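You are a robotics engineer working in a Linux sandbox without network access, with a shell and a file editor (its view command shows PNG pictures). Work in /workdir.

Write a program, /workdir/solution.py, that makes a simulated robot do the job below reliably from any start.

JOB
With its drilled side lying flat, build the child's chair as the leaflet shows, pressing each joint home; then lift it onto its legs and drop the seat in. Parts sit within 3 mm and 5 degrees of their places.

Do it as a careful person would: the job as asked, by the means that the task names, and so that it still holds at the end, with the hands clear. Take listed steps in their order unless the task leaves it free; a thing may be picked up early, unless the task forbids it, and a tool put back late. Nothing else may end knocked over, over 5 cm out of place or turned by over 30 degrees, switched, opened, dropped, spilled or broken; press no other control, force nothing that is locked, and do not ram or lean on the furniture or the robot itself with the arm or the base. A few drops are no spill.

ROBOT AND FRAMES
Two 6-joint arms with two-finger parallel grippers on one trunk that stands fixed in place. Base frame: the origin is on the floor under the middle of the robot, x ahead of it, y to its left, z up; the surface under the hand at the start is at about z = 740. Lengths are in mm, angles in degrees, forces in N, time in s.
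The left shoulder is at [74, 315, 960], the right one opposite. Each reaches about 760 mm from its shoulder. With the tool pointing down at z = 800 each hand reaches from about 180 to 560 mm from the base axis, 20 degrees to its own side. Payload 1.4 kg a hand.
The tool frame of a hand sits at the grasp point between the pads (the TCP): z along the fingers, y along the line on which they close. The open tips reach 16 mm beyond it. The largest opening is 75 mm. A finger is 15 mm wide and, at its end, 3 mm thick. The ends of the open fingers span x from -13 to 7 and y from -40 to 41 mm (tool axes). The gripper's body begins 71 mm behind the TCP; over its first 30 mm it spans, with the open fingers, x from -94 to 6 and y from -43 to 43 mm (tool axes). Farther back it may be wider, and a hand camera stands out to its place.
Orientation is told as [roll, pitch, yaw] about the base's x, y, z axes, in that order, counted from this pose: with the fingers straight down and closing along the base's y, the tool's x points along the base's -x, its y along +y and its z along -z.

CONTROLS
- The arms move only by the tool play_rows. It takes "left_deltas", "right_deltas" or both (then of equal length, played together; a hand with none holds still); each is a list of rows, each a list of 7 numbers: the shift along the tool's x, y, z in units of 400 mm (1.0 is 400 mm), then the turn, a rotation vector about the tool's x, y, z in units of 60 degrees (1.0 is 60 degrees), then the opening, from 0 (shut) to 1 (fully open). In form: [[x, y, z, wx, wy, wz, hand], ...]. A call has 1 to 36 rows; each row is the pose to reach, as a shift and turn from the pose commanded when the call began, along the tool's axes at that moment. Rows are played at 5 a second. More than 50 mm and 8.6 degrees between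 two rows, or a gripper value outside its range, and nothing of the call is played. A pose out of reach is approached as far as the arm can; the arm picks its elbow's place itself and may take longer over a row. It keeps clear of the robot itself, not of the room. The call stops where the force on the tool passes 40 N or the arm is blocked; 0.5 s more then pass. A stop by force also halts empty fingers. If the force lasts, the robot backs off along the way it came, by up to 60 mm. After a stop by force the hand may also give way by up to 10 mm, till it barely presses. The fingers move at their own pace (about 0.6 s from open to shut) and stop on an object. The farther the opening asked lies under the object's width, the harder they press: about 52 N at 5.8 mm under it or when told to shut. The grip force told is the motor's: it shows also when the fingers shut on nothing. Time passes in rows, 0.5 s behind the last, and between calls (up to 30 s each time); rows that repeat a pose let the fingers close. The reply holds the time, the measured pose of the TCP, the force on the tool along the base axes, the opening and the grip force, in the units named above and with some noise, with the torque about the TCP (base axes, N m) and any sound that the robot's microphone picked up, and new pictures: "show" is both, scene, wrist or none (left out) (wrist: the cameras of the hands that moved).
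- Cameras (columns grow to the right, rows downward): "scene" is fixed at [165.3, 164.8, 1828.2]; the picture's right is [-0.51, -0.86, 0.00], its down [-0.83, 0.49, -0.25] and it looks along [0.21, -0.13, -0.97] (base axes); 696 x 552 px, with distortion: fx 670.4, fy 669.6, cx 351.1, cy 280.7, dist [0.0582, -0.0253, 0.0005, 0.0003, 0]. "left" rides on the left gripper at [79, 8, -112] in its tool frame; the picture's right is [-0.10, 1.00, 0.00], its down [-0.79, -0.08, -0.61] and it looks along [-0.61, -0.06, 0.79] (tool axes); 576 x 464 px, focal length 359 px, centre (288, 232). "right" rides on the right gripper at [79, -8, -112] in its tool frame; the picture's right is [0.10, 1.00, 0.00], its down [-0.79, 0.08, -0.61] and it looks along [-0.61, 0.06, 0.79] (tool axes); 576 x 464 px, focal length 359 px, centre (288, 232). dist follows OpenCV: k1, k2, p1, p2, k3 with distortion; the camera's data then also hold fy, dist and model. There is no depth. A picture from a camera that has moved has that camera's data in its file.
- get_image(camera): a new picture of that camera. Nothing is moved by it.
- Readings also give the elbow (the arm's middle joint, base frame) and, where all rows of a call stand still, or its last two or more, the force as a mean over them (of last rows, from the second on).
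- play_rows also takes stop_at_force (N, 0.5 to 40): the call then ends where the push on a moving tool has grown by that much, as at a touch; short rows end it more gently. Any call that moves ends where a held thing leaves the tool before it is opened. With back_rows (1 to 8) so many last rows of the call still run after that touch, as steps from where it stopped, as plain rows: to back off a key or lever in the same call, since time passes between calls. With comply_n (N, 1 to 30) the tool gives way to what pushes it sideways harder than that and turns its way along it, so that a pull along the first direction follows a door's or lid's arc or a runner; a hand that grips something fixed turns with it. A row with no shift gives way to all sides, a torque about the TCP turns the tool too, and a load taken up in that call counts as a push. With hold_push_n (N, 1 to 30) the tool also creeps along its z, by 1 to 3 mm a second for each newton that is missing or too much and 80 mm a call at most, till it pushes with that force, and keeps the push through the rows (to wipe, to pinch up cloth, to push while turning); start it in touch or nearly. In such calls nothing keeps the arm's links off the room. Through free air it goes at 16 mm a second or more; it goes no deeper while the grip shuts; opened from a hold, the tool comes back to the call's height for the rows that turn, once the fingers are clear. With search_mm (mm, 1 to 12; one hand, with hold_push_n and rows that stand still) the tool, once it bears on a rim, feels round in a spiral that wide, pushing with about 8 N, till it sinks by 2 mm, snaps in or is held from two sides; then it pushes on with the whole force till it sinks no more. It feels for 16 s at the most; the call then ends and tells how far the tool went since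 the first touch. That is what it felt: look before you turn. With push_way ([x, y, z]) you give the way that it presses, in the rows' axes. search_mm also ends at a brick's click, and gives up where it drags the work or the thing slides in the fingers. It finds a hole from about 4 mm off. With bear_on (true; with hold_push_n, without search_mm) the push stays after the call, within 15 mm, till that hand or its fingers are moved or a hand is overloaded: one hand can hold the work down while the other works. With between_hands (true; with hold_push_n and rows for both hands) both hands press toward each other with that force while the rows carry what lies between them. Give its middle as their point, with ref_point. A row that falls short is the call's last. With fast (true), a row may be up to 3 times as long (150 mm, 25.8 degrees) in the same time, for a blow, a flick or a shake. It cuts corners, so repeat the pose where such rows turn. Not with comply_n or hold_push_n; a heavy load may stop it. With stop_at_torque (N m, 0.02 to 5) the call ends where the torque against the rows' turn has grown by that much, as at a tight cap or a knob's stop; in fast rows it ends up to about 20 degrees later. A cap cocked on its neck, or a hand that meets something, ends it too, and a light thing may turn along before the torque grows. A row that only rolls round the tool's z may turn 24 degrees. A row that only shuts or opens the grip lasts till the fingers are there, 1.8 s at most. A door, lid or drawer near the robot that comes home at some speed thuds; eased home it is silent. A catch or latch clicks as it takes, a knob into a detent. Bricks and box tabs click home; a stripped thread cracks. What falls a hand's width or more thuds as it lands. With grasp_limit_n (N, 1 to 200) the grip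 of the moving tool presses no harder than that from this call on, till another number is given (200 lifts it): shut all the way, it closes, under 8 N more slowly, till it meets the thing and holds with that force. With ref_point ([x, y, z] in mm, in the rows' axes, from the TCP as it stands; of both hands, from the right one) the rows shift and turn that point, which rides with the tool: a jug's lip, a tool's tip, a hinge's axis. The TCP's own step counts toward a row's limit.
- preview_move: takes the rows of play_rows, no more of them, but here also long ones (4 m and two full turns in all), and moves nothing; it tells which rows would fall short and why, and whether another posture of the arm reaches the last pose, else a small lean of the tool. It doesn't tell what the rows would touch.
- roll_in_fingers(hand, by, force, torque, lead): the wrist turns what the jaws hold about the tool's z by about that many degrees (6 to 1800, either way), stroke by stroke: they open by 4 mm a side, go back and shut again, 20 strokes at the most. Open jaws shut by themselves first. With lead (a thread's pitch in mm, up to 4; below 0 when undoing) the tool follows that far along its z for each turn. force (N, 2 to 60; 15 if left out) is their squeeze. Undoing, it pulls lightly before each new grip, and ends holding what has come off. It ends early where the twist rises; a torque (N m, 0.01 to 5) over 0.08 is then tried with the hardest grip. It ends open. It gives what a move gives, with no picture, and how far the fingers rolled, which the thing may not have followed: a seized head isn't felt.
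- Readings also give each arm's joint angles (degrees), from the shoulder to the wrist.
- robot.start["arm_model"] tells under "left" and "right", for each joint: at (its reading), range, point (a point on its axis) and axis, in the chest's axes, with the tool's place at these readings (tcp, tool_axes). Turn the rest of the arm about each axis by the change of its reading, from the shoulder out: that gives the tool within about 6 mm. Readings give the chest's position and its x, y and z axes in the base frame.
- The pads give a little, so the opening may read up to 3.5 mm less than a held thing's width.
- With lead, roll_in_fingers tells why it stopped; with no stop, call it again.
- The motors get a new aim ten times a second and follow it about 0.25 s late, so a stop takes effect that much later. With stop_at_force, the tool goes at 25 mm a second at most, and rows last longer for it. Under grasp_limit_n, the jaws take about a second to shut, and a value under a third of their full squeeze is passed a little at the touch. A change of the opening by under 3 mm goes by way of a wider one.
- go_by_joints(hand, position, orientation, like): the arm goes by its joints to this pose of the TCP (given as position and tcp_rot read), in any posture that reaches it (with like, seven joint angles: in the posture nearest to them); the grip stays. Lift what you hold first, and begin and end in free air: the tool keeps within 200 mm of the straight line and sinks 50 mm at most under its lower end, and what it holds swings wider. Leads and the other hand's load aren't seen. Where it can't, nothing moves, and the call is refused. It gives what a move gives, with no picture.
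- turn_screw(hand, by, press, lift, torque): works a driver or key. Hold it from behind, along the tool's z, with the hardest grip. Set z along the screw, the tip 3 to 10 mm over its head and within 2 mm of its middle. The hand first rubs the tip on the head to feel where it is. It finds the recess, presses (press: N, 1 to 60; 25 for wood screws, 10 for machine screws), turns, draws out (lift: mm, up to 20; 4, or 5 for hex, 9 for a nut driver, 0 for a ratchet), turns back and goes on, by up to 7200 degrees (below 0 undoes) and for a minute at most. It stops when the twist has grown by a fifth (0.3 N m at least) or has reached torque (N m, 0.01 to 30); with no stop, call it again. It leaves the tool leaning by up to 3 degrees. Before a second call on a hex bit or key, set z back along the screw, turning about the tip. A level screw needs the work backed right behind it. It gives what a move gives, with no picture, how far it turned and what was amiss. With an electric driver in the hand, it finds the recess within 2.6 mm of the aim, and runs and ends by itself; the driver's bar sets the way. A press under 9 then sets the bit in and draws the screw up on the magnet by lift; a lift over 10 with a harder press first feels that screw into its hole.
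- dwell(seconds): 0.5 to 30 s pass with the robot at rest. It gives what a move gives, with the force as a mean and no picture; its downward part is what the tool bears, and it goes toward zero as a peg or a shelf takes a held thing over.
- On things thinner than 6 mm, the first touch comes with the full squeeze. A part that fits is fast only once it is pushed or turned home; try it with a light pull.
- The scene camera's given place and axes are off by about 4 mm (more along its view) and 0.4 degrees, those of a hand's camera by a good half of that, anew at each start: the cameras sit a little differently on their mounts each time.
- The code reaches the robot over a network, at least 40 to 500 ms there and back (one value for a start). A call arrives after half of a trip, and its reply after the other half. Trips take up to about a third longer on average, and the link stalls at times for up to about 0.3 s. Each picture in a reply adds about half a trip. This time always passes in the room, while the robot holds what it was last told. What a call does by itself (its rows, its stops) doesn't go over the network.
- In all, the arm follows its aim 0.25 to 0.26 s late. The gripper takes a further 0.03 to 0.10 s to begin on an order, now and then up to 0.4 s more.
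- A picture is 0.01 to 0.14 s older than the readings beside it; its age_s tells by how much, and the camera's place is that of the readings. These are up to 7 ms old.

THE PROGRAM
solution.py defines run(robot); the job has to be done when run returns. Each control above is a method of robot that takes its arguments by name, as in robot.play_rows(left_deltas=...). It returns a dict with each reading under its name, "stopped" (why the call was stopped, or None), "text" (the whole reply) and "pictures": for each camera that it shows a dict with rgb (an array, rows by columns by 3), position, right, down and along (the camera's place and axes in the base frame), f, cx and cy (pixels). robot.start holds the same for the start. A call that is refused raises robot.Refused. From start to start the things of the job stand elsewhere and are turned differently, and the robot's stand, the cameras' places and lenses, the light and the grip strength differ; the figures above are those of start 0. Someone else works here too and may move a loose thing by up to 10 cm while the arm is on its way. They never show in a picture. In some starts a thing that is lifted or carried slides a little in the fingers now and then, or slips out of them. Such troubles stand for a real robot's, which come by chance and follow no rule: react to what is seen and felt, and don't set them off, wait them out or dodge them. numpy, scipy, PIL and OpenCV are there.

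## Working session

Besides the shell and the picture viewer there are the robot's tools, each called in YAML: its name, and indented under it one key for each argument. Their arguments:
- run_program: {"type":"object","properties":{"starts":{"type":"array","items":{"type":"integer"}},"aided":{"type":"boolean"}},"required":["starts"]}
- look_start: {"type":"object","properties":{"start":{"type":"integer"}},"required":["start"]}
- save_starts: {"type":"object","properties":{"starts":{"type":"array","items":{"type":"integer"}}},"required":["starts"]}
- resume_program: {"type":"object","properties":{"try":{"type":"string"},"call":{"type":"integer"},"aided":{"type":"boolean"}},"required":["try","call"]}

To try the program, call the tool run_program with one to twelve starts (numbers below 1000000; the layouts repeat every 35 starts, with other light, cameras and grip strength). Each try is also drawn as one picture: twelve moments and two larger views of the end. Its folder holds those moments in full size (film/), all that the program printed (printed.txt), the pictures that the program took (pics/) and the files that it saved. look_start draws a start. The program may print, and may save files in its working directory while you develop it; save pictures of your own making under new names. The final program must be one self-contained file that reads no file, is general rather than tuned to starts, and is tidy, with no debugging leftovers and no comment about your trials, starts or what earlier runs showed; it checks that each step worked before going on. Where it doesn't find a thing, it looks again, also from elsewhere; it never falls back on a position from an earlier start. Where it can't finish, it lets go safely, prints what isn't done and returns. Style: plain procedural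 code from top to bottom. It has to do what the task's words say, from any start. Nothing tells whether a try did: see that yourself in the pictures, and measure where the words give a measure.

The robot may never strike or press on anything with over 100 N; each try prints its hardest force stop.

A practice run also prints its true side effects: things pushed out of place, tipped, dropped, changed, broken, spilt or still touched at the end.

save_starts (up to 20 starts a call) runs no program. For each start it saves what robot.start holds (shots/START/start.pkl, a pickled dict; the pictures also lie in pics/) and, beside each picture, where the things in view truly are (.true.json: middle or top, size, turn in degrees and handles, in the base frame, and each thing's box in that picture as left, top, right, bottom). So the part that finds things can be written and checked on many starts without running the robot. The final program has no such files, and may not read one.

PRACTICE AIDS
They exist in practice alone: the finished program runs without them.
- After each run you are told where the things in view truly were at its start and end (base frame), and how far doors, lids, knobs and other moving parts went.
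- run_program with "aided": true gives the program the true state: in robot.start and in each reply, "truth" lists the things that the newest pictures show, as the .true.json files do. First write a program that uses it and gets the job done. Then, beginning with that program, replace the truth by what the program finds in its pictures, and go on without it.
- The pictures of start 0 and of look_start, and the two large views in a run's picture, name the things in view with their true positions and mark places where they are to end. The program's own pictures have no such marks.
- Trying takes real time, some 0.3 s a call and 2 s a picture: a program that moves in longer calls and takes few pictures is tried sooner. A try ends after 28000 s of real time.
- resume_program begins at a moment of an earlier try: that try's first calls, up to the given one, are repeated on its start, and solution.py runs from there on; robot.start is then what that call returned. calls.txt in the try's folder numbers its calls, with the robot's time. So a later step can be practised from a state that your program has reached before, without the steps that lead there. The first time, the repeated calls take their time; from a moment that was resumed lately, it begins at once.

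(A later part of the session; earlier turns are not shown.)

```bash
cd /workdir; for s in 32 0 7; do echo == $s; grep -v -E " ease |cand" runs/022_start$s/notes.txt | sed -n '/STEP stand_up/,$p' | cut -c1-250 | head -70; done
```

```text
== 32
[1354s c462] STEP stand_up ()
[1354s c462] way? plan left 1.03 [-0.85  0.   -0.53] [-27.  96. 119.] [  0.98  18.76  89.99  61.63 -29.54 -73.76] [-18.46  21.22 127.3   42.79  59.51 -78.01]
[1354s c462] way? plan left 1.41 [ 0.   -0.53 -0.85] [-28. -34. 238.] [-31.66  47.23 104.88 -62.06 -74.37  87.6 ] [-45.68  26.94  62.65  65.04  23.26  36.63]
[1354s c462] way? plan left 1.41 [ 0.   -0.53 -0.85] [-28. -34. 238.] [-31.66  47.23 104.88 -62.06 -74.37  87.6 ] [-45.68  26.94  62.65  65.04  23.26  36.63]
[1354s c462] plan lower left 1.41 [ 0.   -0.53 -0.85] [-28. -34. 238.] [-32.  54. 104. -68. -74.  88.] [-46.  25.  74.  56.  23.  37.]
[1394s c464]   view 233 left 6 
[1397s c465]   view 234 left 6 
[1397s c465] doubt [0.17 0.27 0.24]
[1401s c467] grasped lower 35.5 |lower T[376, -17, 749] y-89 t0 d[ 2.9 -6.1 -0. ]
[1405s c468]   view 235 left 6 lower:0.88 rail 3:0.65
[1405s c468] lifted |lower T[376, -23, 789] y-89 t1 d[ 2.  -5.7  0.8] [ 349.87  -56.6  1028.13] [-1.4  1.1 -9.9] (array([ 60.99,  19.04, 101.54]), np.float64(9.217781856))
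[1431s c471]   view 236 left 5 lower:1.00
[1431s c471] hover [40.09  2.71 -1.81  0.53  1.54  1.7 ] |lower T[558, 445, 977] y-13 t88 d[10.7 -7.6  3.1]
[1437s c473] down [ 3.06 -2.2  -0.68 -0.1  -0.16 -0.22] |lower T[562, 442, 940] y-14 t90 d[11.1 -7.   3.1]
[1443s c476]   view 237 left 6 
[1443s c476] CHECKPOINT chair stands
[1443s c476] chair [539.1  320.03] 165.0 0.7
[1443s c476] CHECKPOINT stand_up
[1443s c476] STEP drop_seat_in ()
[1443s c476] plan seat right 1.27 [ 0.68  0.72 -0.15] [-103.   -70.    -4.5] [ -23.   44.  127.  -39.  -65. -110.] [ 71.  62.  59. -22.  39. -70.] [ 74.  61.  60. -22.  42. -69.]
[1465s c480]   view 238 right 6 tray:0.68
[1468s c481]   view 239 right 6 tray:0.46
[1468s c481] doubt [0.44 2.   0.23]
[1468s c482]   view 240 scene 10 
[1468s c482] doubt2 [0.31 0.54 0.17]
[1477s c486] grasped seat 8.7 |seat T[628, -279, 803] y-89 t6 d[-2.4 -9.6  6.2]
[1482s c487]   view 241 right 4 seat:0.36
[1482s c487] NOT SLID seat
[1482s c487] lifted |seat T[627, -282, 881] y-89 t9 d[-3.7 -8.6 -9.2] [ 526.35 -360.68  906.51] [ 0.7  0.1 -5. ] (array([  2.5 ,  22.43, 103.17]), np.float64(3.1324968))
[1510s c491]   view 242 right 5 seat:0.52
[1510s c491] NOT SLID seat
[1510s c492]   view 243 scene 6 seat:0.16 upper:0.69
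[1510s c492] SLID seat
[1510s c492]   view 244 scene 6 seat:0.85
[1517s c493]   view 245 right 6 seat:0.33 rail 2:0.69
[1517s c493] SLID seat
[1517s c493]   view 246 right 6 seat:0.81 rail 2:0.69
[1517s c494]   view 247 scene 6 seat:0.36 lower:0.62 upper:0.67 rail 4:0.43
[1517s c494] SLID seat
[1517s c494]   view 248 scene 6 seat:0.90 upper:0.66 rail 4:0.44
[1517s c494] look [-8.7  -2.65  0.29 -8.32 -0.95  0.3 ] [1.25 1.04 4.79] |seat T[497, 330, 962] y-104 t2 d[ 9.6 -2.6 -2.5] |lower T[563, 442, 940] y-14 t90 d[ 6.8 -7.   0.1]
[1517s c494] CHECKPOINT seat lined up
[1524s c496]   view 249 right 5 seat:0.56 rail 2:0.65
[1524s c496] SLID seat
[1524s c496]   view 250 right 5 seat:0.76 rail 2:0.65
[1524s c497]   view 251 scene 6 seat:0.86 upper:0.69 rail 4:0.42
[1524s c497] look [14.61  7.91  1.88 18.14  6.44  1.92  9.83  7.06  0.5 ] [1.25 0.59 1.33] |seat T[522, 327, 966] y-104 t2 d[ 5.3 -5.8  6.5] |lower T[563, 441, 940] y-14 t90 d[ 6.9 -6.7  0. ]
[1530s c498]   view 252 right 5 seat:0.70 rail 2:0.52
[1530s c499]   view 253 scene 6 seat:0.84 upper:0.68 rail 4:0.37
[1530s c499] look [-0.77  0.14 -0.91 -1.63 -0.07 -0.91 -0.76  0.04 -1.09] [0.86 0.42 0.82] |seat T[530, 328, 953] y-104 t3 d[ 4.8 -6.5  6.1] |lower T[563, 441, 940] y-14 t90 d[ 6.8 -6.7  0.1]
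[1532s c500]   view 254 right 5 seat:0.68 rail 2:0.47
[1532s c501]   view 255 scene 6 seat:0.86 upper:0.62 rail 4:0.32
[1532s c501] look [-0.26 -0.   -0.37 -1.17  0.14 -0.37 -0.26  0.07 -0.25] [0.73 0.39 0.67] |seat T[529, 327, 952] y-104 t3 d[ 5.6 -6.2  7.6] |lower T[563, 441, 940] y-14 t90 d[ 6.9 -6.7  0.1]
[1536s c502] seat down [-3.66  0.64  2.35  0.19  0.02 -0.01] |seat T[530, 327, 934] y-104 t2 d[ 5.1 -6.   7.4]
[1536s c502] CHECKPOINT seat down
[1543s c506]   view 256 scene 5 seat:0.55
[1543s c506]   view 257 right 6 seat:0.38 rail 2:0.55
[1543s c506] seat left [-1.21  1.97  0.37  0.    0.45 -0.11] |seat T[524, 324, 942] y-103 t7 d[12.7 -3.  -2.6] |lower T[561, 440, 940] y-14 t90 d[ 7.2 -6.3  0.1]
[1549s c507]    >> stopped in row 13 (right hand): the held thing left the tool; the commanded pose is now the measured one
[1556s c509]   view 258 right 9 upper:0.54 tray:0.70
[1562s c511]   view 259 right 9 
[1562s c512]   view 260 scene 5 upper:0.69
[1562s c512] seat pushed True [-1.03  1.23 -0.08  0.02 -0.01  0.02] |seat T[531, 326, 928] y-103 t0 d[ 5.9 -6.9 11. ] |lower T[561, 440, 940] y-13 t90 d[ 6.6 -7.2  0.1]
[1562s c512] CHECKPOINT drop_seat_in
[1570s c514]   view 261 scene 5 upper:0.63
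[1570s c514] wall 2134.5 cpu 303.84
[1570s c514] CHECKPOINT end
== 0
[1438s c472] STEP stand_up ()
[1438s c472] way? plan left 1.18 [-0.96 -0.   -0.28] [-27.  96. 119.] [-11.95  13.6  100.16  68.39 -16.1   76.14] [-37.15   4.87 142.75 -13.41  68.23  42.02]
[1438s c472] way? plan right 3.85 [ 0.    0.53 -0.85] [-28. -34. 238.] [ 41.62  55.18  88.22 -58.25 -81.55 -86.19] [ 33.57  11.04  83.18  64.33 -27.64 -50.03]
[1438s c472] plan lower left 0.32 [ 0.   -0.53 -0.85] [-28. -34. 238.] [-54.  23.  77.  51. -17. -31.] [-47.  26.  72.  55.  22.  37.]
[1477s c474]   view 239 left 6 
[1480s c475]   view 240 left 6 
[1480s c475] doubt [0.17 0.28 0.26]
[1484s c477] grasped lower 35.8 |lower T[380, -21, 749] y-90 t0 d[-0.3 -2.  -0.1]
[1489s c478]   view 241 left 6 lower:0.88
[1489s c478] lifted |lower T[384, -27, 793] y-90 t1 d[-0.9 -2.2  0.9] [ 352.19  -57.29 1031.87] [ -2.1   2.1 -10.1] (array([ 61.69,  18.78, 101.04]), np.float64(9.217781856))
[1501s c480]   view 242 left 6 lower:1.00
[1501s c480] hover [ 0.94 -3.95 39.28 -0.56  0.04 -0.53] |lower T[335, -15, 788] y-22 t0 d[ 0.4 -0.2  0.3]
[1506s c482] down [-1.45 -5.03  2.11 -0.72  0.37  0.21] |lower T[334, -17, 750] y-21 t1 d[ 1.5 -0.8  1.1]
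[1514s c485]   view 243 left 6 
[1514s c485] way? plan left 1.18 [-0.96 -0.   -0.28] [-27.  96. 119.] [-11.95  13.6  100.13  68.45 -16.12  76.15] [-37.12   4.98 142.56 -13.14  68.33  42.2 ]
[1514s c485] plan lower left 1.18 [-0.96 -0.   -0.28] [-27.  96. 119.] [-12.  16. 107.  60. -16.  76.] [-37.  13. 146. -25.  68.  42.]
[1535s c487]   view 244 left 4 
[1535s c487] SETBACK stand_up () lower is not where it was
[1535s c487] CHECKPOINT setback
[1535s c487] REVIEW ['lower']
[1542s c489]   view 245 scene 9 
[1549s c490]   view 246 right 7 rail 4:0.10 rail 2:0.29
[1561s c491]   view 247 right 8 lower:0.63
[1561s c491] found again lower True [331.68 -14.86 749.01] [331.79 -14.86 748.98] |lower T[332, -14, 749] y-21 t0 d[-0.2 -0.9 -0. ]
[1561s c491] way? plan left 1.3 [-0.99 -0.   -0.14] [-27.  96. 119.] [-8.23 11.8  99.86 68.19 -8.37 80.23] [-65.99  39.39 104.62 -36.89 -64.07 -19.53]
[1561s c491] way? plan left 1.2 [-0.96 -0.   -0.28] [-27.  96. 119.] [-11.96  13.57 100.19  68.38 -16.12  76.13] [-37.15   4.97 142.63 -13.28  68.25  42.15]
[1561s c491] way? plan left 1.28 [-0.96 -0.   -0.28] [-27.  96. 119.] [-11.96  13.57 100.19  68.38 -16.12  76.13] [-37.15   4.97 142.63 -13.28  68.25  42.15]
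[1561s c491] plan lower left 1.28 [-0.96 -0.   -0.28] [-27.  96. 119.] [-12.  16. 107.  60. -16.  76.] [-37.  13. 146. -25.  68.  42.]
[1603s c493]   view 248 left 3 
[1603s c493] SETBACK stand_up () lower is not where it was
[1603s c493] CHECKPOINT setback
[1603s c493] REVIEW ['lower']
[1609s c495]   view 249 scene 9 
[1616s c496]   view 250 right 8 rail 4:0.23 rail 5:0.56 rail 2:0.63 rail 3:0.56
[1630s c497]   view 251 right 9 rail 5:0.36
[1630s c497] found again lower True [331.93 -14.89 748.97] [332.56 -15.19 749.03] |lower T[332, -14, 749] y-21 t0 d[ 0.6 -1.2  0. ]
[1630s c497] way? plan left 1.43 [-0.99 -0.   -0.14] [-27.  96. 119.] [-8.23 11.78 99.88 68.19 -8.37 80.23] [-63.55  37.84 108.26 -40.71 -61.33 -17.59]
[1630s c497] way? plan left 2.22 [-0.96 -0.   -0.28] [-27.  96. 119.] [-11.96  13.55 100.22  68.38 -16.11  76.13] [-37.1    5.12 142.4  -13.11  68.24  42.22]
[1630s c497] way? plan left 1.79 [-0.96 -0.   -0.28] [-27.  96. 119.] [-11.96  13.55 100.22  68.38 -16.11  76.13] [-37.1    5.12 142.4  -13.11  68.24  42.22]
[1630s c497] plan lower left 1.79 [-0.96 -0.   -0.28] [-27.  96. 119.] [-12.  16. 107.  60. -16.  76.] [-37.  13. 145. -24.  68.  42.]
[1670s c499]   view 252 left 3 
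[1670s c499] SETBACK stand_up () lower is not where it was
[1670s c499] CHECKPOINT setback
[1670s c499] REVIEW ['lower']
[1677s c501]   view 253 scene 9 
[1684s c502]   view 254 right 7 rail 4:0.17 rail 5:0.31 rail 2:0.37
[1696s c503]   view 255 right 8 rail 5:0.56
[1696s c503] found again lower True [331.91 -14.89 749.02] [332.3  -14.95 749.02] |lower T[332, -14, 749] y-21 t0 d[ 0.3 -1.   0. ]
[1696s c503] way? plan left 1.85 [-0.99 -0.   -0.14] [-27.  96. 119.] [-8.22 11.75 99.92 68.18 -8.36 80.24] [-58.7   31.95 119.33 -45.64 -61.64 -17.73]
[1696s c503] way? plan left 2.34 [-0.96 -0.   -0.28] [-27.  96. 119.] [-11.95  13.52 100.26  68.37 -16.11  76.13] [-37.1    5.02 142.55 -13.23  68.2   42.17]
[1696s c503] way? plan left 2.15 [-0.96 -0.   -0.28] [-27.  96. 119.] [-11.95  13.52 100.26  68.37 -16.11  76.13] [-37.1    5.02 142.55 -13.23  68.2   42.17]
[1696s c503] plan lower left 2.15 [-0.96 -0.   -0.28] [-27.  96. 119.] [-12.  15. 107.  60. -16.  76.] [-37.  13. 146. -25.  68.  42.]
[1737s c505]   view 256 left 4 
[1737s c505] SETBACK stand_up () lower is not where it was
[1737s c505] CHECKPOINT setback
[1737s c505] REVIEW ['lower']
[1743s c507]   view 257 scene 9 rail 5:0.64
[1748s c508]   view 258 right 9 tray:0.67 rail 4:0.21 rail 5:0.62 rail 3:0.60
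[1767s c510]   view 259 left 9 rail 4:0.60
[1767s c510] found again lower True [332.03 -15.04 749.01] [331.81 -15.52 748.98] |lower T[332, -14, 749] y-21 t0 d[-0.2 -1.5 -0. ]
[1767s c510] way? plan left 2.07 [-0.96 -0.   -0.28] [-27.  96. 119.] [  3.05  10.24  98.71  68.89 -16.59 -88.43] [-16.09  44.46 106.63  71.42  68.08 -46.17]
[1767s c510] way? plan left 2.5 [-0.96 -0.   -0.28] [-27.  96. 119.] [-11.97  13.48 100.34  68.36 -16.1   76.11] [-37.29   5.01 142.68 -13.56  68.1   41.92]
[1767s c510] way? plan left 1.91 [-0.96 -0.   -0.28] [-27.  96. 119.] [-11.97  13.48 100.34  68.36 -16.1   76.11] [-37.29   5.01 142.68 -13.56  68.1   41.92]
[1767s c510] plan lower left 1.91 [-0.96 -0.   -0.28] [-27.  96. 119.] [-12.  15. 107.  60. -16.  76.] [-37.  13. 146. -25.  68.  42.]
[1806s c512]   view 260 left 3 
[1806s c512] SETBACK stand_up () lower is not where it was
[1806s c512] CHECKPOINT setback
[1806s c512] wall 2375.24 cpu 535.55
[1806s c512] CHECKPOINT end
== 7
[1489s c504] STEP stand_up ()
[1489s c504] way? plan right 1.68 [-0.    0.14 -0.99] [-28. -34. 238.] [ 28.79  53.07  91.6  -59.38 -53.84  90.89] [13.29  2.21 93.38 80.42 -7.63 92.4 ]
[1489s c504] way? plan right 1.61 [-0.    0.14 -0.99] [-28. -34. 238.] [ 28.79  53.07  91.6  -59.38 -53.84  90.89] [ 17.91  15.23  78.2   80.66  -7.42 105.45]
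[1489s c504] way? plan right 1.61 [-0.    0.14 -0.99] [-28. -34. 238.] [ 28.79  53.07  91.6  -59.38 -53.84  90.89] [ 17.91  15.23  78.2   80.66  -7.42 105.45]
[1489s c504] plan lower right 1.61 [-0.    0.14 -0.99] [-28. -34. 238.] [ 29.  59.  91. -64. -54.  91.] [ 18.  14.  88.  72.  -7. 105.]
[1524s c505]   view 253 right 6 
[1527s c506]   view 254 right 6 
[1527s c506] doubt [0.2  0.22 0.32]
[1531s c508] grasped lower 35.7 |lower T[419, -94, 749] y-87 t0 d[-5.2  7.5  0.3]
[1535s c509]   view 255 right 5 lower:0.98
[1535s c509] lifted |lower T[430, -91, 790] y-87 t2 d[-2.8  8.3  2.5] [ 393.66 -122.08 1030.26] [ 1.3  0.4 -8.2] (array([-14.86,  18.97, 118.96]), np.float64(9.217781856))
[1554s c511]    >> stopped in row 36 (right hand): the arm was blocked; the commanded pose is now the measured one
[1564s c513]    >> stopped in row 36 (right hand): the arm was blocked; the commanded pose is now the measured one
[1567s c515]    >> stopped in row 6 (right hand): the arm was blocked; the commanded pose is now the measured one
[1567s c515] SETBACK stand_up () the right arm is held up on its way
[1567s c515] CHECKPOINT setback
[1595s c520]   view 256 right 5 lower:0.98
[1595s c520] hover [ 5.02  0.85 39.97 -0.74  0.11  0.71] |lower T[422, -93, 787] y-86 t1 d[-3.3  7.6  2.3]
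[1601s c522] down [ 5.48  2.65  3.36  0.34 -0.66 -0.04] |lower T[422, -92, 751] y-87 t0 d[-2.9  8.5  1.7]
[1608s c525]   view 257 right 6 
[1608s c525] REVIEW []
[1612s c527]   view 258 scene 10 rail 2:0.55
[1612s c527] way? plan right 2.18 [-0.    0.14 -0.99] [-28. -34. 238.] [ 28.78  53.07  91.59 -59.38 -53.85  90.88] [ 30.11   8.83  86.04  79.12  -7.52 106.47]
[1612s c527] way? plan right 1.92 [-0.    0.14 -0.99] [-28. -34. 238.] [ 28.78  53.07  91.59 -59.38 -53.85  90.88] [ 18.01  15.25  78.15  80.72  -7.44 105.49]
[1612s c527] way? plan right 2.37 [-0.    0.14 -0.99] [-28. -34. 238.] [ 28.78  53.07  91.59 -59.38 -53.85  90.88] [ 18.01  15.25  78.15  80.72  -7.44 105.49]
[1612s c527] plan lower right 2.37 [-0.    0.14 -0.99] [-28. -34. 238.] [ 29.  59.  91. -64. -54.  91.] [ 18.  14.  88.  72.  -7. 106.]
[1646s c528]   view 259 right 6 
[1649s c529]   view 260 right 6 
[1649s c529] doubt [0.17 0.19 0.27]
[1653s c531] grasped lower 35.7 |lower T[420, -94, 749] y-87 t0 d[-5.8  7.4  0.3]
[1657s c532]   view 261 right 5 lower:0.97
[1657s c532] lifted |lower T[429, -92, 791] y-87 t1 d[-3.3  8.6  2.6] [ 392.4  -121.9  1029.84] [-1.6 -0.3 -9.1] (array([-15.23,  19.38, 117.31]), np.float64(9.217781856))
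[1678s c534]    >> stopped in row 36 (right hand): the arm was blocked; the commanded pose is now the measured one
[1687s c536]    >> stopped in row 36 (right hand): the arm was blocked; the commanded pose is now the measured one
[1690s c538]    >> stopped in row 5 (right hand): the arm was blocked; the commanded pose is now the measured one
[1690s c538] SETBACK stand_up () the right arm is held up on its way
[1690s c538] CHECKPOINT setback
[1717s c543]   view 262 right 5 lower:0.97
[1717s c543] hover [ 4.3   3.87 43.31  0.33  0.27  0.47] |lower T[422, -92, 790] y-86 t1 d[-3.7  9.5  2.6]
[1723s c545] down [ 5.4   2.37  3.55  0.27 -0.71 -0.12] |lower T[423, -93, 751] y-87 t0 d[-3.5  9.1  1.9]
[1730s c548]   view 263 right 6 
[1730s c548] REVIEW []
[1734s c550]   view 264 scene 10 rail 2:0.50
[1734s c550] way? plan right 2.54 [-0.    0.14 -0.99] [-28. -34. 238.] [ 28.77  53.06  91.6  -59.39 -53.86  90.89] [  42.16   13.37   80.47   79.88    7.82 -106.98]
[1734s c550] way? plan right 3.16 [ 0.    0.28 -0.96] [-28. -34. 238.] [ 30.13  50.9   96.45 -62.67 -75.61 -88.63] [26.08  7.11 85.52 67.85  3.74 12.55]
[1734s c550] way? plan right 3.23 [-0.77 -0.   -0.64] [-27.  96. 119.] [ 66.91  43.82  55.32  38.54 -14.55 -17.16] [ -0.46  58.32  55.16  57.71 -49.58  96.77]
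[1734s c550] way? plan right 3.23 [ 0.    0.28 -0.96] [-28. -34. 238.] [ 30.13  50.9   96.45 -62.67 -75.61 -88.63] [ 27.61  19.63  69.28  80.34 -14.32 -63.81]
[1734s c550] way? plan right 2.93 [-0.    0.14 -0.99] [-28. -34. 238.] [ 28.77  53.06  91.6  -59.39 -53.86  90.89] [ 17.93  15.08  78.36  80.65  -7.43 105.87]
[1734s c550] way? plan right 3.1 [-0.    0.14 -0.99] [-28. -34. 238.] [ 28.77  53.06  91.6  -59.39 -53.86  90.89] [ 17.93  15.08  78.36  80.65  -7.43 105.87]
[1734s c550] plan lower right 3.1 [-0.    0.14 -0.99] [-28. -34. 238.] [ 29.  59.  91. -64. -54.  91.] [ 18.  14.  88.  72.  -7. 106.]
[1768s c551]   view 265 right 6 
[1771s c552]   view 266 right 6 
[1771s c552] doubt [0.16 0.18 0.26]
[1776s c554] grasped lower 35.7 |lower T[420, -95, 749] y-87 t0 d[-5.8  8.   0.4]
[1779s c555]   view 267 right 5 lower:0.97
[1779s c555] lifted |lower T[429, -91, 790] y-87 t1 d[-2.5  8.2  2.1] [ 393.36 -120.76 1029.18] [-1.2  1.3 -9.1] (array([-16.1 ,  18.48, 117.99]), np.float64(9.217781856))
[1800s c557]    >> stopped in row 36 (right hand): the arm was blocked; the commanded pose is now the measured one
[1809s c559]    >> stopped in row 36 (right hand): the arm was blocked; the commanded pose is now the measured one
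[1812s c561]    >> stopped in row 6 (right hand): the arm was blocked; the commanded pose is now the measured one
[1812s c561] SETBACK stand_up () the right arm is held up on its way
[1812s c561] CHECKPOINT setback
[1845s c567]   view 268 right 5 lower:0.97
[1845s c567] hover [ 4.29  2.37 42.73  0.38 -0.18  0.04] |lower T[422, -93, 790] y-87 t0 d[-3.6  8.6  2.1]
[1851s c569] down [ 5.43  1.22  3.41  0.27 -0.76 -0.03] |lower T[422, -93, 751] y-87 t0 d[-2.4  7.5  1.8]
[1858s c572]   view 269 right 6 seat:0.68
[1858s c572] REVIEW []
[1863s c574]   view 270 scene 10 rail 2:0.50
[1863s c574] way? plan right 3.02 [-0.77 -0.   -0.64] [-27.  96. 119.] [ 66.89  43.81  55.33  38.54 -14.56 -17.18] [ -3.02  38.6   91.1   47.47 -49.71  89.09]
[1863s c574] way? plan right 3.2 [-0.    0.14 -0.99] [-28. -34. 238.] [ 28.75  53.07  91.6  -59.39 -53.88  90.89] [ 17.73  15.15  78.27  80.69  -7.44 105.71]
[1863s c574] way? plan right 3.39 [ 0.    0.41 -0.91] [-28. -34. 238.] [ 34.82  43.07 113.49 -72.38 -78.93 -88.1 ] [ 23.89  16.44  74.15  76.38 -22.14 -66.56]
```

View /workdir/runs/022_start32/film.png

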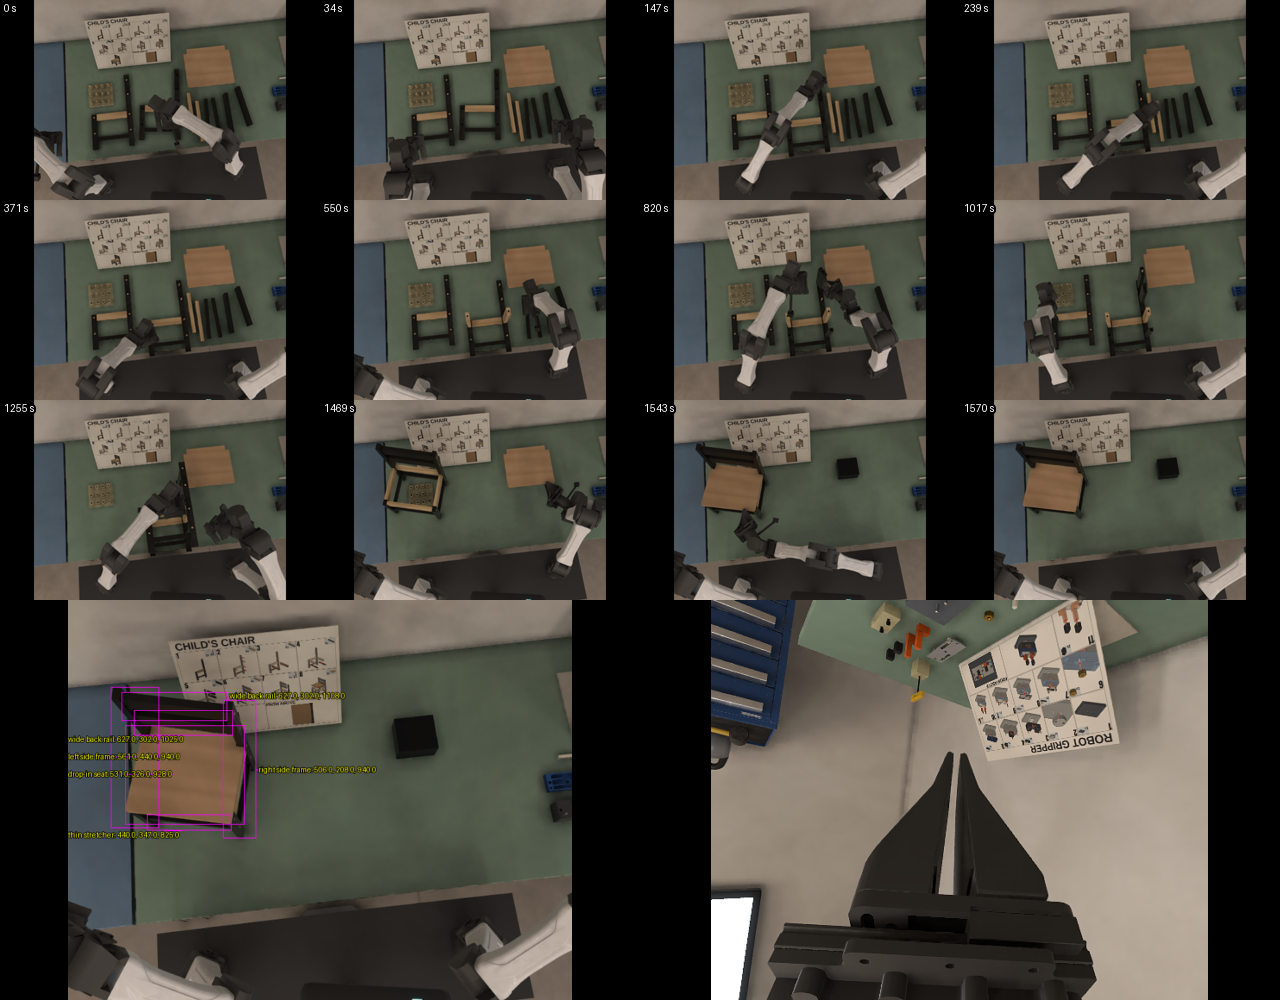

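```bash
cd /workdir && wc -l src/*.py && cat src/a_geometry.py src/b_arm.py src/c_belief.py
```

```text
  140 src/a_geometry.py
  104 src/b_arm.py
  168 src/c_belief.py
  276 src/d_vision.py
  121 src/d_zfind.py
  265 src/e_motion.py
  235 src/f_look.py
  338 src/g_handle.py
  422 src/h_build.py
   64 src/i_run.py
 2133 total
"""Builds the child's chair on its side, stands it on its legs and drops the seat in.

One Kalman filter holds the places of all parts and the errors of the arms and cameras. It is
fed by matching the parts' outlines with the edges in the pictures. Lengths are mm, angles rad.
"""
import contextlib
import itertools

import cv2
import numpy as np
from scipy.spatial import ConvexHull
from scipy.spatial.transform import Rotation

DEG = np.pi / 180
TABLE = 740.0
UP = np.array([0.0, 0.0, 1.0])
RANDOM = np.random.default_rng(0)


class Mishap(Exception):
    """A step did not work out."""


# ---------------------------------------------------------------- geometry


def rot(axis, angle):
    c, s = np.cos(angle), np.sin(angle)
    if axis == 0:
        return np.array([[1, 0, 0], [0, c, -s], [0, s, c]])
    if axis == 1:
        return np.array([[c, 0, s], [0, 1, 0], [-s, 0, c]])
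    return np.array([[c, -s, 0], [s, c, 0], [0, 0, 1]])


def pose(R, p=(0, 0, 0)):
    T = np.eye(4)
    T[:3, :3], T[:3, 3] = R, p
    return T


def shift(x, y, z):
    T = np.eye(4)
    T[:3, 3] = x, y, z
    return T


def turns(n):
    """A full turn about z in n equal steps."""
    return [pose(rot(2, 2 * np.pi * k / n)) for k in range(n)]


def inv(T):
    return pose(T[:3, :3].T, -T[:3, :3].T @ T[:3, 3])


def apply(T, points):
    return np.asarray(points, float) @ T[:3, :3].T + T[:3, 3]


def twist(v):
    """The pose that a shift v[:3] and a rotation vector v[3:] make."""
    return pose(cv2.Rodrigues(np.array(v[3:], float))[0], v[:3])


def untwist(T):
    return np.r_[T[:3, 3], Rotation.from_matrix(T[:3, :3]).as_rotvec()]


def adjoint(T):
    """Carries a small motion from the frame T into the frame that T is given in."""
    x, y, z = T[:3, 3]
    A = np.zeros((6, 6))
    A[:3, :3] = A[3:, 3:] = T[:3, :3]
    A[:3, 3:] = np.array([[0, -z, y], [z, 0, -x], [-y, x, 0]]) @ T[:3, :3]
    return A


def apart(A, B):
    """Distance and angle between two poses."""
    v = untwist(inv(A) @ B)
    return np.linalg.norm(v[:3]), np.linalg.norm(v[3:])


def heading(T):
    return np.arctan2(T[1, 0], T[0, 0])


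def wrapped(angle, period=2 * np.pi):
    return (angle + period / 2) % period - period / 2


# ---------------------------------------------------------------- shapes

MAT, DARK, PALE, CARD, OTHER = range(5)


def solid(corners, colour):
    """A convex body: its faces, its edges and points strung along these."""
    corners = np.array(corners, float)
    planes = np.unique(ConvexHull(corners).equations.round(5) + 0.0, axis=0)
    on = np.abs(corners @ planes[:, :3].T + planes[:, 3]) < 0.03
    edges, points = [], []
    for a, b in itertools.combinations(range(len(planes)), 2):
        ends = np.flatnonzero(on[:, a] & on[:, b])
        if len(ends) == 2:
            p, q = corners[ends]
            edges.append((*ends, a, b))
            points.append(np.linspace(p, q, min(int(np.linalg.norm(q - p) / 7), 60) + 2))
    middle = corners.mean(0)
    return {"corners": corners, "planes": planes, "edges": np.array(edges), "colour": colour,
            "points": np.unique(np.vstack(points), axis=0), "middle": middle,
            "radius": np.linalg.norm(corners - middle, axis=1).max()}


def box(x, y, z, colour=OTHER):
    """Each extent is a pair of limits or half a width."""
    return solid(list(itertools.product(*[e if np.ndim(e) else (-e, e) for e in (x, y, z)])), colour)


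def turned(profile, colour, x=0, y=0):
    """A round body from (radius, height) pairs."""
    return solid([(x + r * np.cos(a), y + r * np.sin(a), z)
                  for r, z in profile for a in np.arange(12) * np.pi / 6], colour)


# A side frame: x from the feet to the top of the back, y towards the chair's front.
FRAME = [box(200, (-110, -82.1), 9, DARK), box((-200, -10), (82.1, 110), 9, DARK),
         box((-46.1, -10.1), 82.1, (-7, 8.1), PALE), box((-154.8, -135.2), 82.1, (-7.8, 7.2), DARK)]
HOLES = np.array([(-28, 96), (-28, -96), (-115, 96), (-115, -96), (85, -96), (168, -96)], float)
RAIL_WIDTHS = (36, 36, 18, 18, 48, 48)
RAILS = {w: [box(w / 2, 9, 110, PALE if w == 36 else DARK)] for w in RAIL_WIDTHS}
DOWEL = [turned([(3, -20), (4.05, -18.5), (4.05, 18.5), (3, 20)], PALE)]
SOCKETS = np.array(list(itertools.product((-45, 0, 45), (-48, -16, 16, 48))), float)
TRAY = [box(65, 68, (3.5, 4.8), CARD)] + [turned([(9, 4), (9, 21)], CARD, x, y) for x, y in SOCKETS]
# The seat: x towards the chair's back, the origin in the middle of its top.
SEAT = [solid([(x, s * y, z) for x, y in ((-112, 123), (-107, 128), (83.5, 128)) for s in (-1, 1) for z in (-9, 0)], PALE),
        box((83.5, 112), 108, (-9, 0), PALE), box(78, (92, 109), (-23, -9)), box(78, (-109, -92), (-23, -9))]
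SEAT_STAND = [box(48, 55, (-69, -9))]

# ---------------------------------------------------------------- the arms

SIDE = {"left": 1, "right": -1}
PARTNER = {"left": "right", "right": "left"}
AXES = (2, 1, 1, 1, 0, 2)
LOW = np.array([-148, -88, 22, -88, -88, -118]) * DEG
HIGH = np.array([148, 118, 175, 88, 88, 118]) * DEG
STIFFNESS = np.array([80, 80, 80, 10, 10, 10]) * 1000.0
MOST_GIVE = np.array([9.5, 9.5, 9.5, 11.8, 11.8, 11.8]) * DEG
TCP = np.array([44, 0, 166.3])
MASSES = ((1, 1.3, (0, 0, 132)), (2, 0.9, (-55, 0, 122)), (3, 0.45, (-30, 0, 55)),
          (4, 0.35, (0, 0, 10)), (5, 0.6, (10, 0, 75)))
LINKS = {1: [box(36, 36, (0, 230)), box(45, 48, (215, 305))],
         2: [box((-95, -25), 36, (-30, 280))],
         3: [box((-72, 32), 34, (-32, 42)), box((-102, 32), 32, (42, 106))],
         6: [box((-76, -12), 32, (-196, -101)), box((-94, 6), 48, (-101, -69)), box((-16, 80), 14, (-132, -114)),
             box((70, 104), 24, (-138, -104))]}
FINGERS = {s: [solid([(x, s * y, z) for x, z, thick in ((7, 16, 2.5), (-4, 16, 2.5), (7, -15, 7.5), (-30, -15, 7.5))
                      for y in (0, thick)], OTHER),
               solid([(x, s * y, z) for x, z, thick in ((7, -15, 7.5), (-30, -15, 7.5), (7, -53, 24), (-66, -53, 24),
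                                                        (7, -69, 24), (-80, -69, 24)) for y in (0, thick)], OTHER)]
           for s in (-1, 1)}
FINGERS[-1].append(box((-10, 8), (0, 38), (-76, -63)))
TRUNK = [box((-80, 160), 450, (825, 872)), box((-90, -10), 40, (872, 1700))]


def shoulder(hand):
    return np.array([60.0, 300 * SIDE[hand], 960])


def fingers(T, gap):
    return [(T @ shift(0, s * gap / 2, 0), FINGERS[s]) for s in (-1, 1)]


def chain(hand, q):
    """The frames of the six links and of the tool."""
    frames = [pose(rot(2, q[0]), shoulder(hand))]
    for k, offset in enumerate(((20, 0, 0), (0, 0, 264), (-60, 0, 245), (0, 0, 74), (0, 0, 0)), 1):
        frames.append(frames[-1] @ pose(rot(AXES[k], q[k]), offset))
    return frames + [frames[-1] @ shift(*TCP)]


def forward(hand, q):
    return chain(hand, q)[6]


def inverse(hand, T):
    """Joint angles for a tool pose; a pose too far away gives a stretched elbow."""
    w = T[:3, 3] - T[:3, :3] @ TCP - shoulder(hand)
    swing = np.arctan2(w[1], w[0])
    M = rot(2, -swing) @ T[:3, :3]
    pitch = np.arctan2(M[0, 2], M[2, 2]) % (2 * np.pi)
    r, h = np.hypot(w[0], w[1]) - 20 - 74 * np.sin(pitch), w[2] - 74 * np.cos(pitch)
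    fore = np.hypot(60, 245)
    bend = np.arccos(np.clip((r * r + h * h - 264 ** 2 - fore ** 2) / (2 * 264 * fore), -1, 1))
    upper = np.arctan2(r, h) - np.arctan2(fore * np.sin(bend), 264 + fore * np.cos(bend))
    elbow = bend + np.arctan2(60, 245)
    return np.array([swing, upper, elbow, pitch - upper - elbow,
                     -np.arcsin(np.clip(M[1, 2], -1, 1)), np.arctan2(M[1, 0], M[1, 1])])


def leeway(q):
    """How far the joint nearest to its end is from it."""
    return min((q - LOW).min(), (HIGH - q).min())


def screws(frames):
    """The small motion about the base's origin that each joint makes, as columns."""
    frames = np.array(frames[:6])
    axes, points = frames[np.arange(6), :3, AXES].T, frames[:, :3, 3].T
    return np.vstack([points[[1, 2, 0]] * axes[[2, 0, 1]] - points[[2, 0, 1]] * axes[[1, 2, 0]], axes])


def torques(frames, point, force):
    return screws(frames).T @ np.r_[force, np.cross(point, force)]


def error_terms(hand, q, slack):
    """The true joint angles are the readings plus these terms times an arm's unknowns:
    offset, sag, backlash, scale error and a remainder that changes from move to move."""
    frames = chain(hand, q)
    motions, weight = screws(frames), np.zeros(6)
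    for k, kg, centre in MASSES:
        x, y, _ = apply(frames[k], centre)
        weight[:k + 1] += kg * 0.00981 * np.dot((-1, -y, x), motions[2:5, :k + 1])
    return np.tile(np.eye(6), 5) * np.concatenate([np.ones(6), weight, np.clip(slack + weight / 0.05, -1, 1), q, np.ones(6)])


def camera_mount(hand):
    s = SIDE[hand]
    axes = [[-0.0975 * s, 0.9952, 0], [-0.7869, -0.0771 * s, -0.6123], [-0.6094, -0.0597 * s, 0.7906]]
    return pose(Rotation.from_matrix(np.transpose(axes)).as_matrix(), (79.1, 7.8 * s, -111.5))


def tool_pose(point, yaw, lean, roll=0.0):
    """Lean 0 points the fingers down, a quarter turn points them level along yaw."""
    return pose(rot(2, yaw) @ rot(1, np.pi - lean) @ rot(2, roll), point)


def bearing(hand, point):
    d = point - shoulder(hand)
    return np.arctan2(d[1], d[0])


# ---------------------------------------------------------------- what is known

THINGS = {}
ARMS = {}
LENSES = {}
BELIEF = {"mean": np.zeros(0), "cov": np.zeros((0, 0))}
WOBBLE = np.array([0.06, 0.04, 0.05, 0.12, 0.1, 0.1]) * DEG


def spread(mm, degrees):
    return np.r_[np.broadcast_to(mm, 3), np.broadcast_to(degrees, 3) * DEG]


def lying(mm, degrees):
    return spread((mm, mm, 0.1), (0.03, 0.03, degrees))


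def add_unknowns(sigma):
    n = len(BELIEF["mean"])
    BELIEF["mean"] = np.pad(BELIEF["mean"], (0, len(sigma)))
    BELIEF["cov"] = np.pad(BELIEF["cov"], (0, len(sigma)))
    BELIEF["cov"][n:, n:] = np.diag(np.square(sigma))
    return slice(n, n + len(sigma))


def true_joints(hand, q, slack=0.0):
    return q + error_terms(hand, q, slack) @ BELIEF["mean"][ARMS[hand]["at"]]


def where(name):
    """The pose in the base frame of a thing, a hand or a camera."""
    if name is None:
        return np.eye(4)
    if name in ARMS:
        arm = ARMS[name]
        return where(name + " base") @ forward(name, arm["q"] + arm["terms"] @ BELIEF["mean"][arm["at"]])
    thing = THINGS[name]
    return where(thing["parent"]) @ thing["T"] @ twist(BELIEF["mean"][thing["at"]])


def sensitivity(name):
    """How a pose moves, about the base's origin, with each unknown."""
    if name is None:
        return np.zeros((6, len(BELIEF["mean"])))
    if name in ARMS:
        arm = ARMS[name]
        J = sensitivity(name + " base")
        frames = chain(name, arm["q"] + arm["terms"] @ BELIEF["mean"][arm["at"]])
        J[:, arm["at"]] += adjoint(where(name + " base")) @ screws(frames) @ arm["terms"]
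        return J
    J = sensitivity(THINGS[name]["parent"])
    J[:, THINGS[name]["at"]] += adjoint(where(name))
    return J


def loosen(name, sigma, frame=None):
    """Allows for an unknown motion of a thing, along and about the axes of a frame."""
    T, at = where(name), THINGS[name]["at"]
    A = adjoint(inv(T) @ (shift(*T[:3, 3]) if frame is None else frame)) * sigma
    BELIEF["cov"][at, at] += A @ A.T


def put(name, T, sigma, parent=None, solids=()):
    """Enters a thing at a pose relative to its parent, forgetting where it was."""
    if name not in THINGS:
        THINGS[name] = {"at": add_unknowns(np.zeros(6)), "solids": solids}
    at = THINGS[name]["at"]
    THINGS[name].update(T=T, parent=parent, lost=False, suspect=False)
    BELIEF["mean"][at] = BELIEF["cov"][at] = BELIEF["cov"][:, at] = 0
    loosen(name, sigma)


def attach(name, parent):
    """From now on the thing moves with this parent."""
    T, thing = where(name), THINGS[name]
    A = adjoint(inv(T)) @ (sensitivity(name) - sensitivity(parent))
    BELIEF["cov"][thing["at"]] = A @ BELIEF["cov"]
    BELIEF["cov"][:, thing["at"]] = BELIEF["cov"] @ A.T
    thing.update(T=inv(where(parent)) @ T, parent=parent)


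def relabel(name, S):
    """Turns the frame of a symmetric thing within the thing."""
    A, at = adjoint(inv(S)), THINGS[name]["at"]
    BELIEF["cov"][at] = A @ BELIEF["cov"][at]
    BELIEF["cov"][:, at] = BELIEF["cov"][:, at] @ A.T
    THINGS[name]["T"] = THINGS[name]["T"] @ S


def doubt(name, other, point):
    """The standard deviations of a point of one thing relative to another, along the base's axes."""
    J = (adjoint(shift(*-point)) @ (sensitivity(name) - sensitivity(other)))[:3]
    return np.sqrt(np.abs(np.diag(J @ BELIEF["cov"] @ J.T)))


def rides_on(name, carrier):
    while name in THINGS and name != carrier:
        name = THINGS[name]["parent"]
    return name == carrier


def bodies():
    return [name for name, thing in THINGS.items() if thing["solids"] and not thing["lost"]]


def parts_known():
    return [name for name in bodies() if THINGS[name]["solids"][0]["colour"] != OTHER]


def arm_shapes(hand, q, gap):
    """The (pose, solids) pairs of an arm at these true joint angles; the gripper's body comes first."""
    base = where(hand + " base")
    frames = [base @ T for T in chain(hand, q)]
    return [(frames[k], LINKS[k]) for k in (6, 3, 2, 1)] + fingers(frames[6], gap)


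def present_arm(hand):
    arm = ARMS[hand]
    return arm_shapes(hand, arm["q"] + arm["terms"] @ BELIEF["mean"][arm["at"]], arm["gap"])


def joints_for(hand, T):
    """The joint readings at which the tool truly has this pose."""
    q = inverse(hand, inv(where(hand + " base")) @ T)
    return 2 * q - true_joints(hand, q)


def read_pose(reply, hand):
    R = Rotation.from_euler("xyz", reply[hand + "_tcp_rot"], degrees=True).as_matrix()
    return pose(R @ rot(1, np.pi), reply[hand + "_position"])


def take_readings(reply):
    for hand, arm in ARMS.items():
        q = inverse(hand, read_pose(reply, hand))
        moved = q - arm["q"]
        keep = np.exp(-np.abs(moved).max() / (15 * DEG)) * (0.8 if np.abs(moved).max() > 0.3 * DEG else 0.97)
        last = slice(arm["at"].stop - 6, arm["at"].stop)
        BELIEF["mean"][last] *= keep
        BELIEF["cov"][last] *= keep
        BELIEF["cov"][:, last] *= keep
        BELIEF["cov"][last, last] += np.diag(WOBBLE ** 2) * (1 - keep ** 2)
        slack = np.clip(arm["slack"] - moved / (0.13 * DEG), -1, 1)
        arm.update(q=q, slack=slack, terms=error_terms(hand, q, slack), gap=reply[hand + "_finger_gap"],
                   force=np.array(reply.get(hand + "_mean force", reply[hand + "_force"])))


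def begin_belief(start):
    scene = start["pictures"]["scene"]
    axes = Rotation.from_matrix(np.transpose([scene["right"], scene["down"], scene["along"]])).as_matrix()
    put("scene camera", pose(axes, scene["position"]), spread(5, 0.4))
    put("trunk", np.eye(4), np.zeros(6), solids=TRUNK)
    for hand in SIDE:
        q = inverse(hand, read_pose(start, hand))
        sigma = np.r_[1, 1, 1, 2.5, 2.5, 2.5, 0, 0.06, 0.06, 0.4, 0.4, 0.4, [0.08] * 6, [0.25] * 6] * DEG
        at = add_unknowns(np.r_[sigma, WOBBLE])
        BELIEF["mean"][at][12:18] = np.array([0.13, 0, 0, 0.1, 0.05, 0.05]) * DEG
        ARMS[hand] = {"at": at, "q": q, "aim": q, "slack": np.zeros(6), "bias": np.zeros(6), "opening": 75.0,
                      "holds": None, "adrift": False, "burden": (np.zeros(3), 0.0)}
        put(hand + " base", np.eye(4), np.zeros(6))
        loosen(hand + " base", spread(6, (0.5, 0.5, 0.1)), shift(*shoulder(hand)))
    take_readings(start)
    for hand in SIDE:
        put(hand + " camera", camera_mount(hand), spread(1.8, 0.15), hand)
    for camera in ("scene", "left", "right"):
        LENSES[camera] = {"at": add_unknowns([0.002, 0.4, 0.3]), "mat": None}
```

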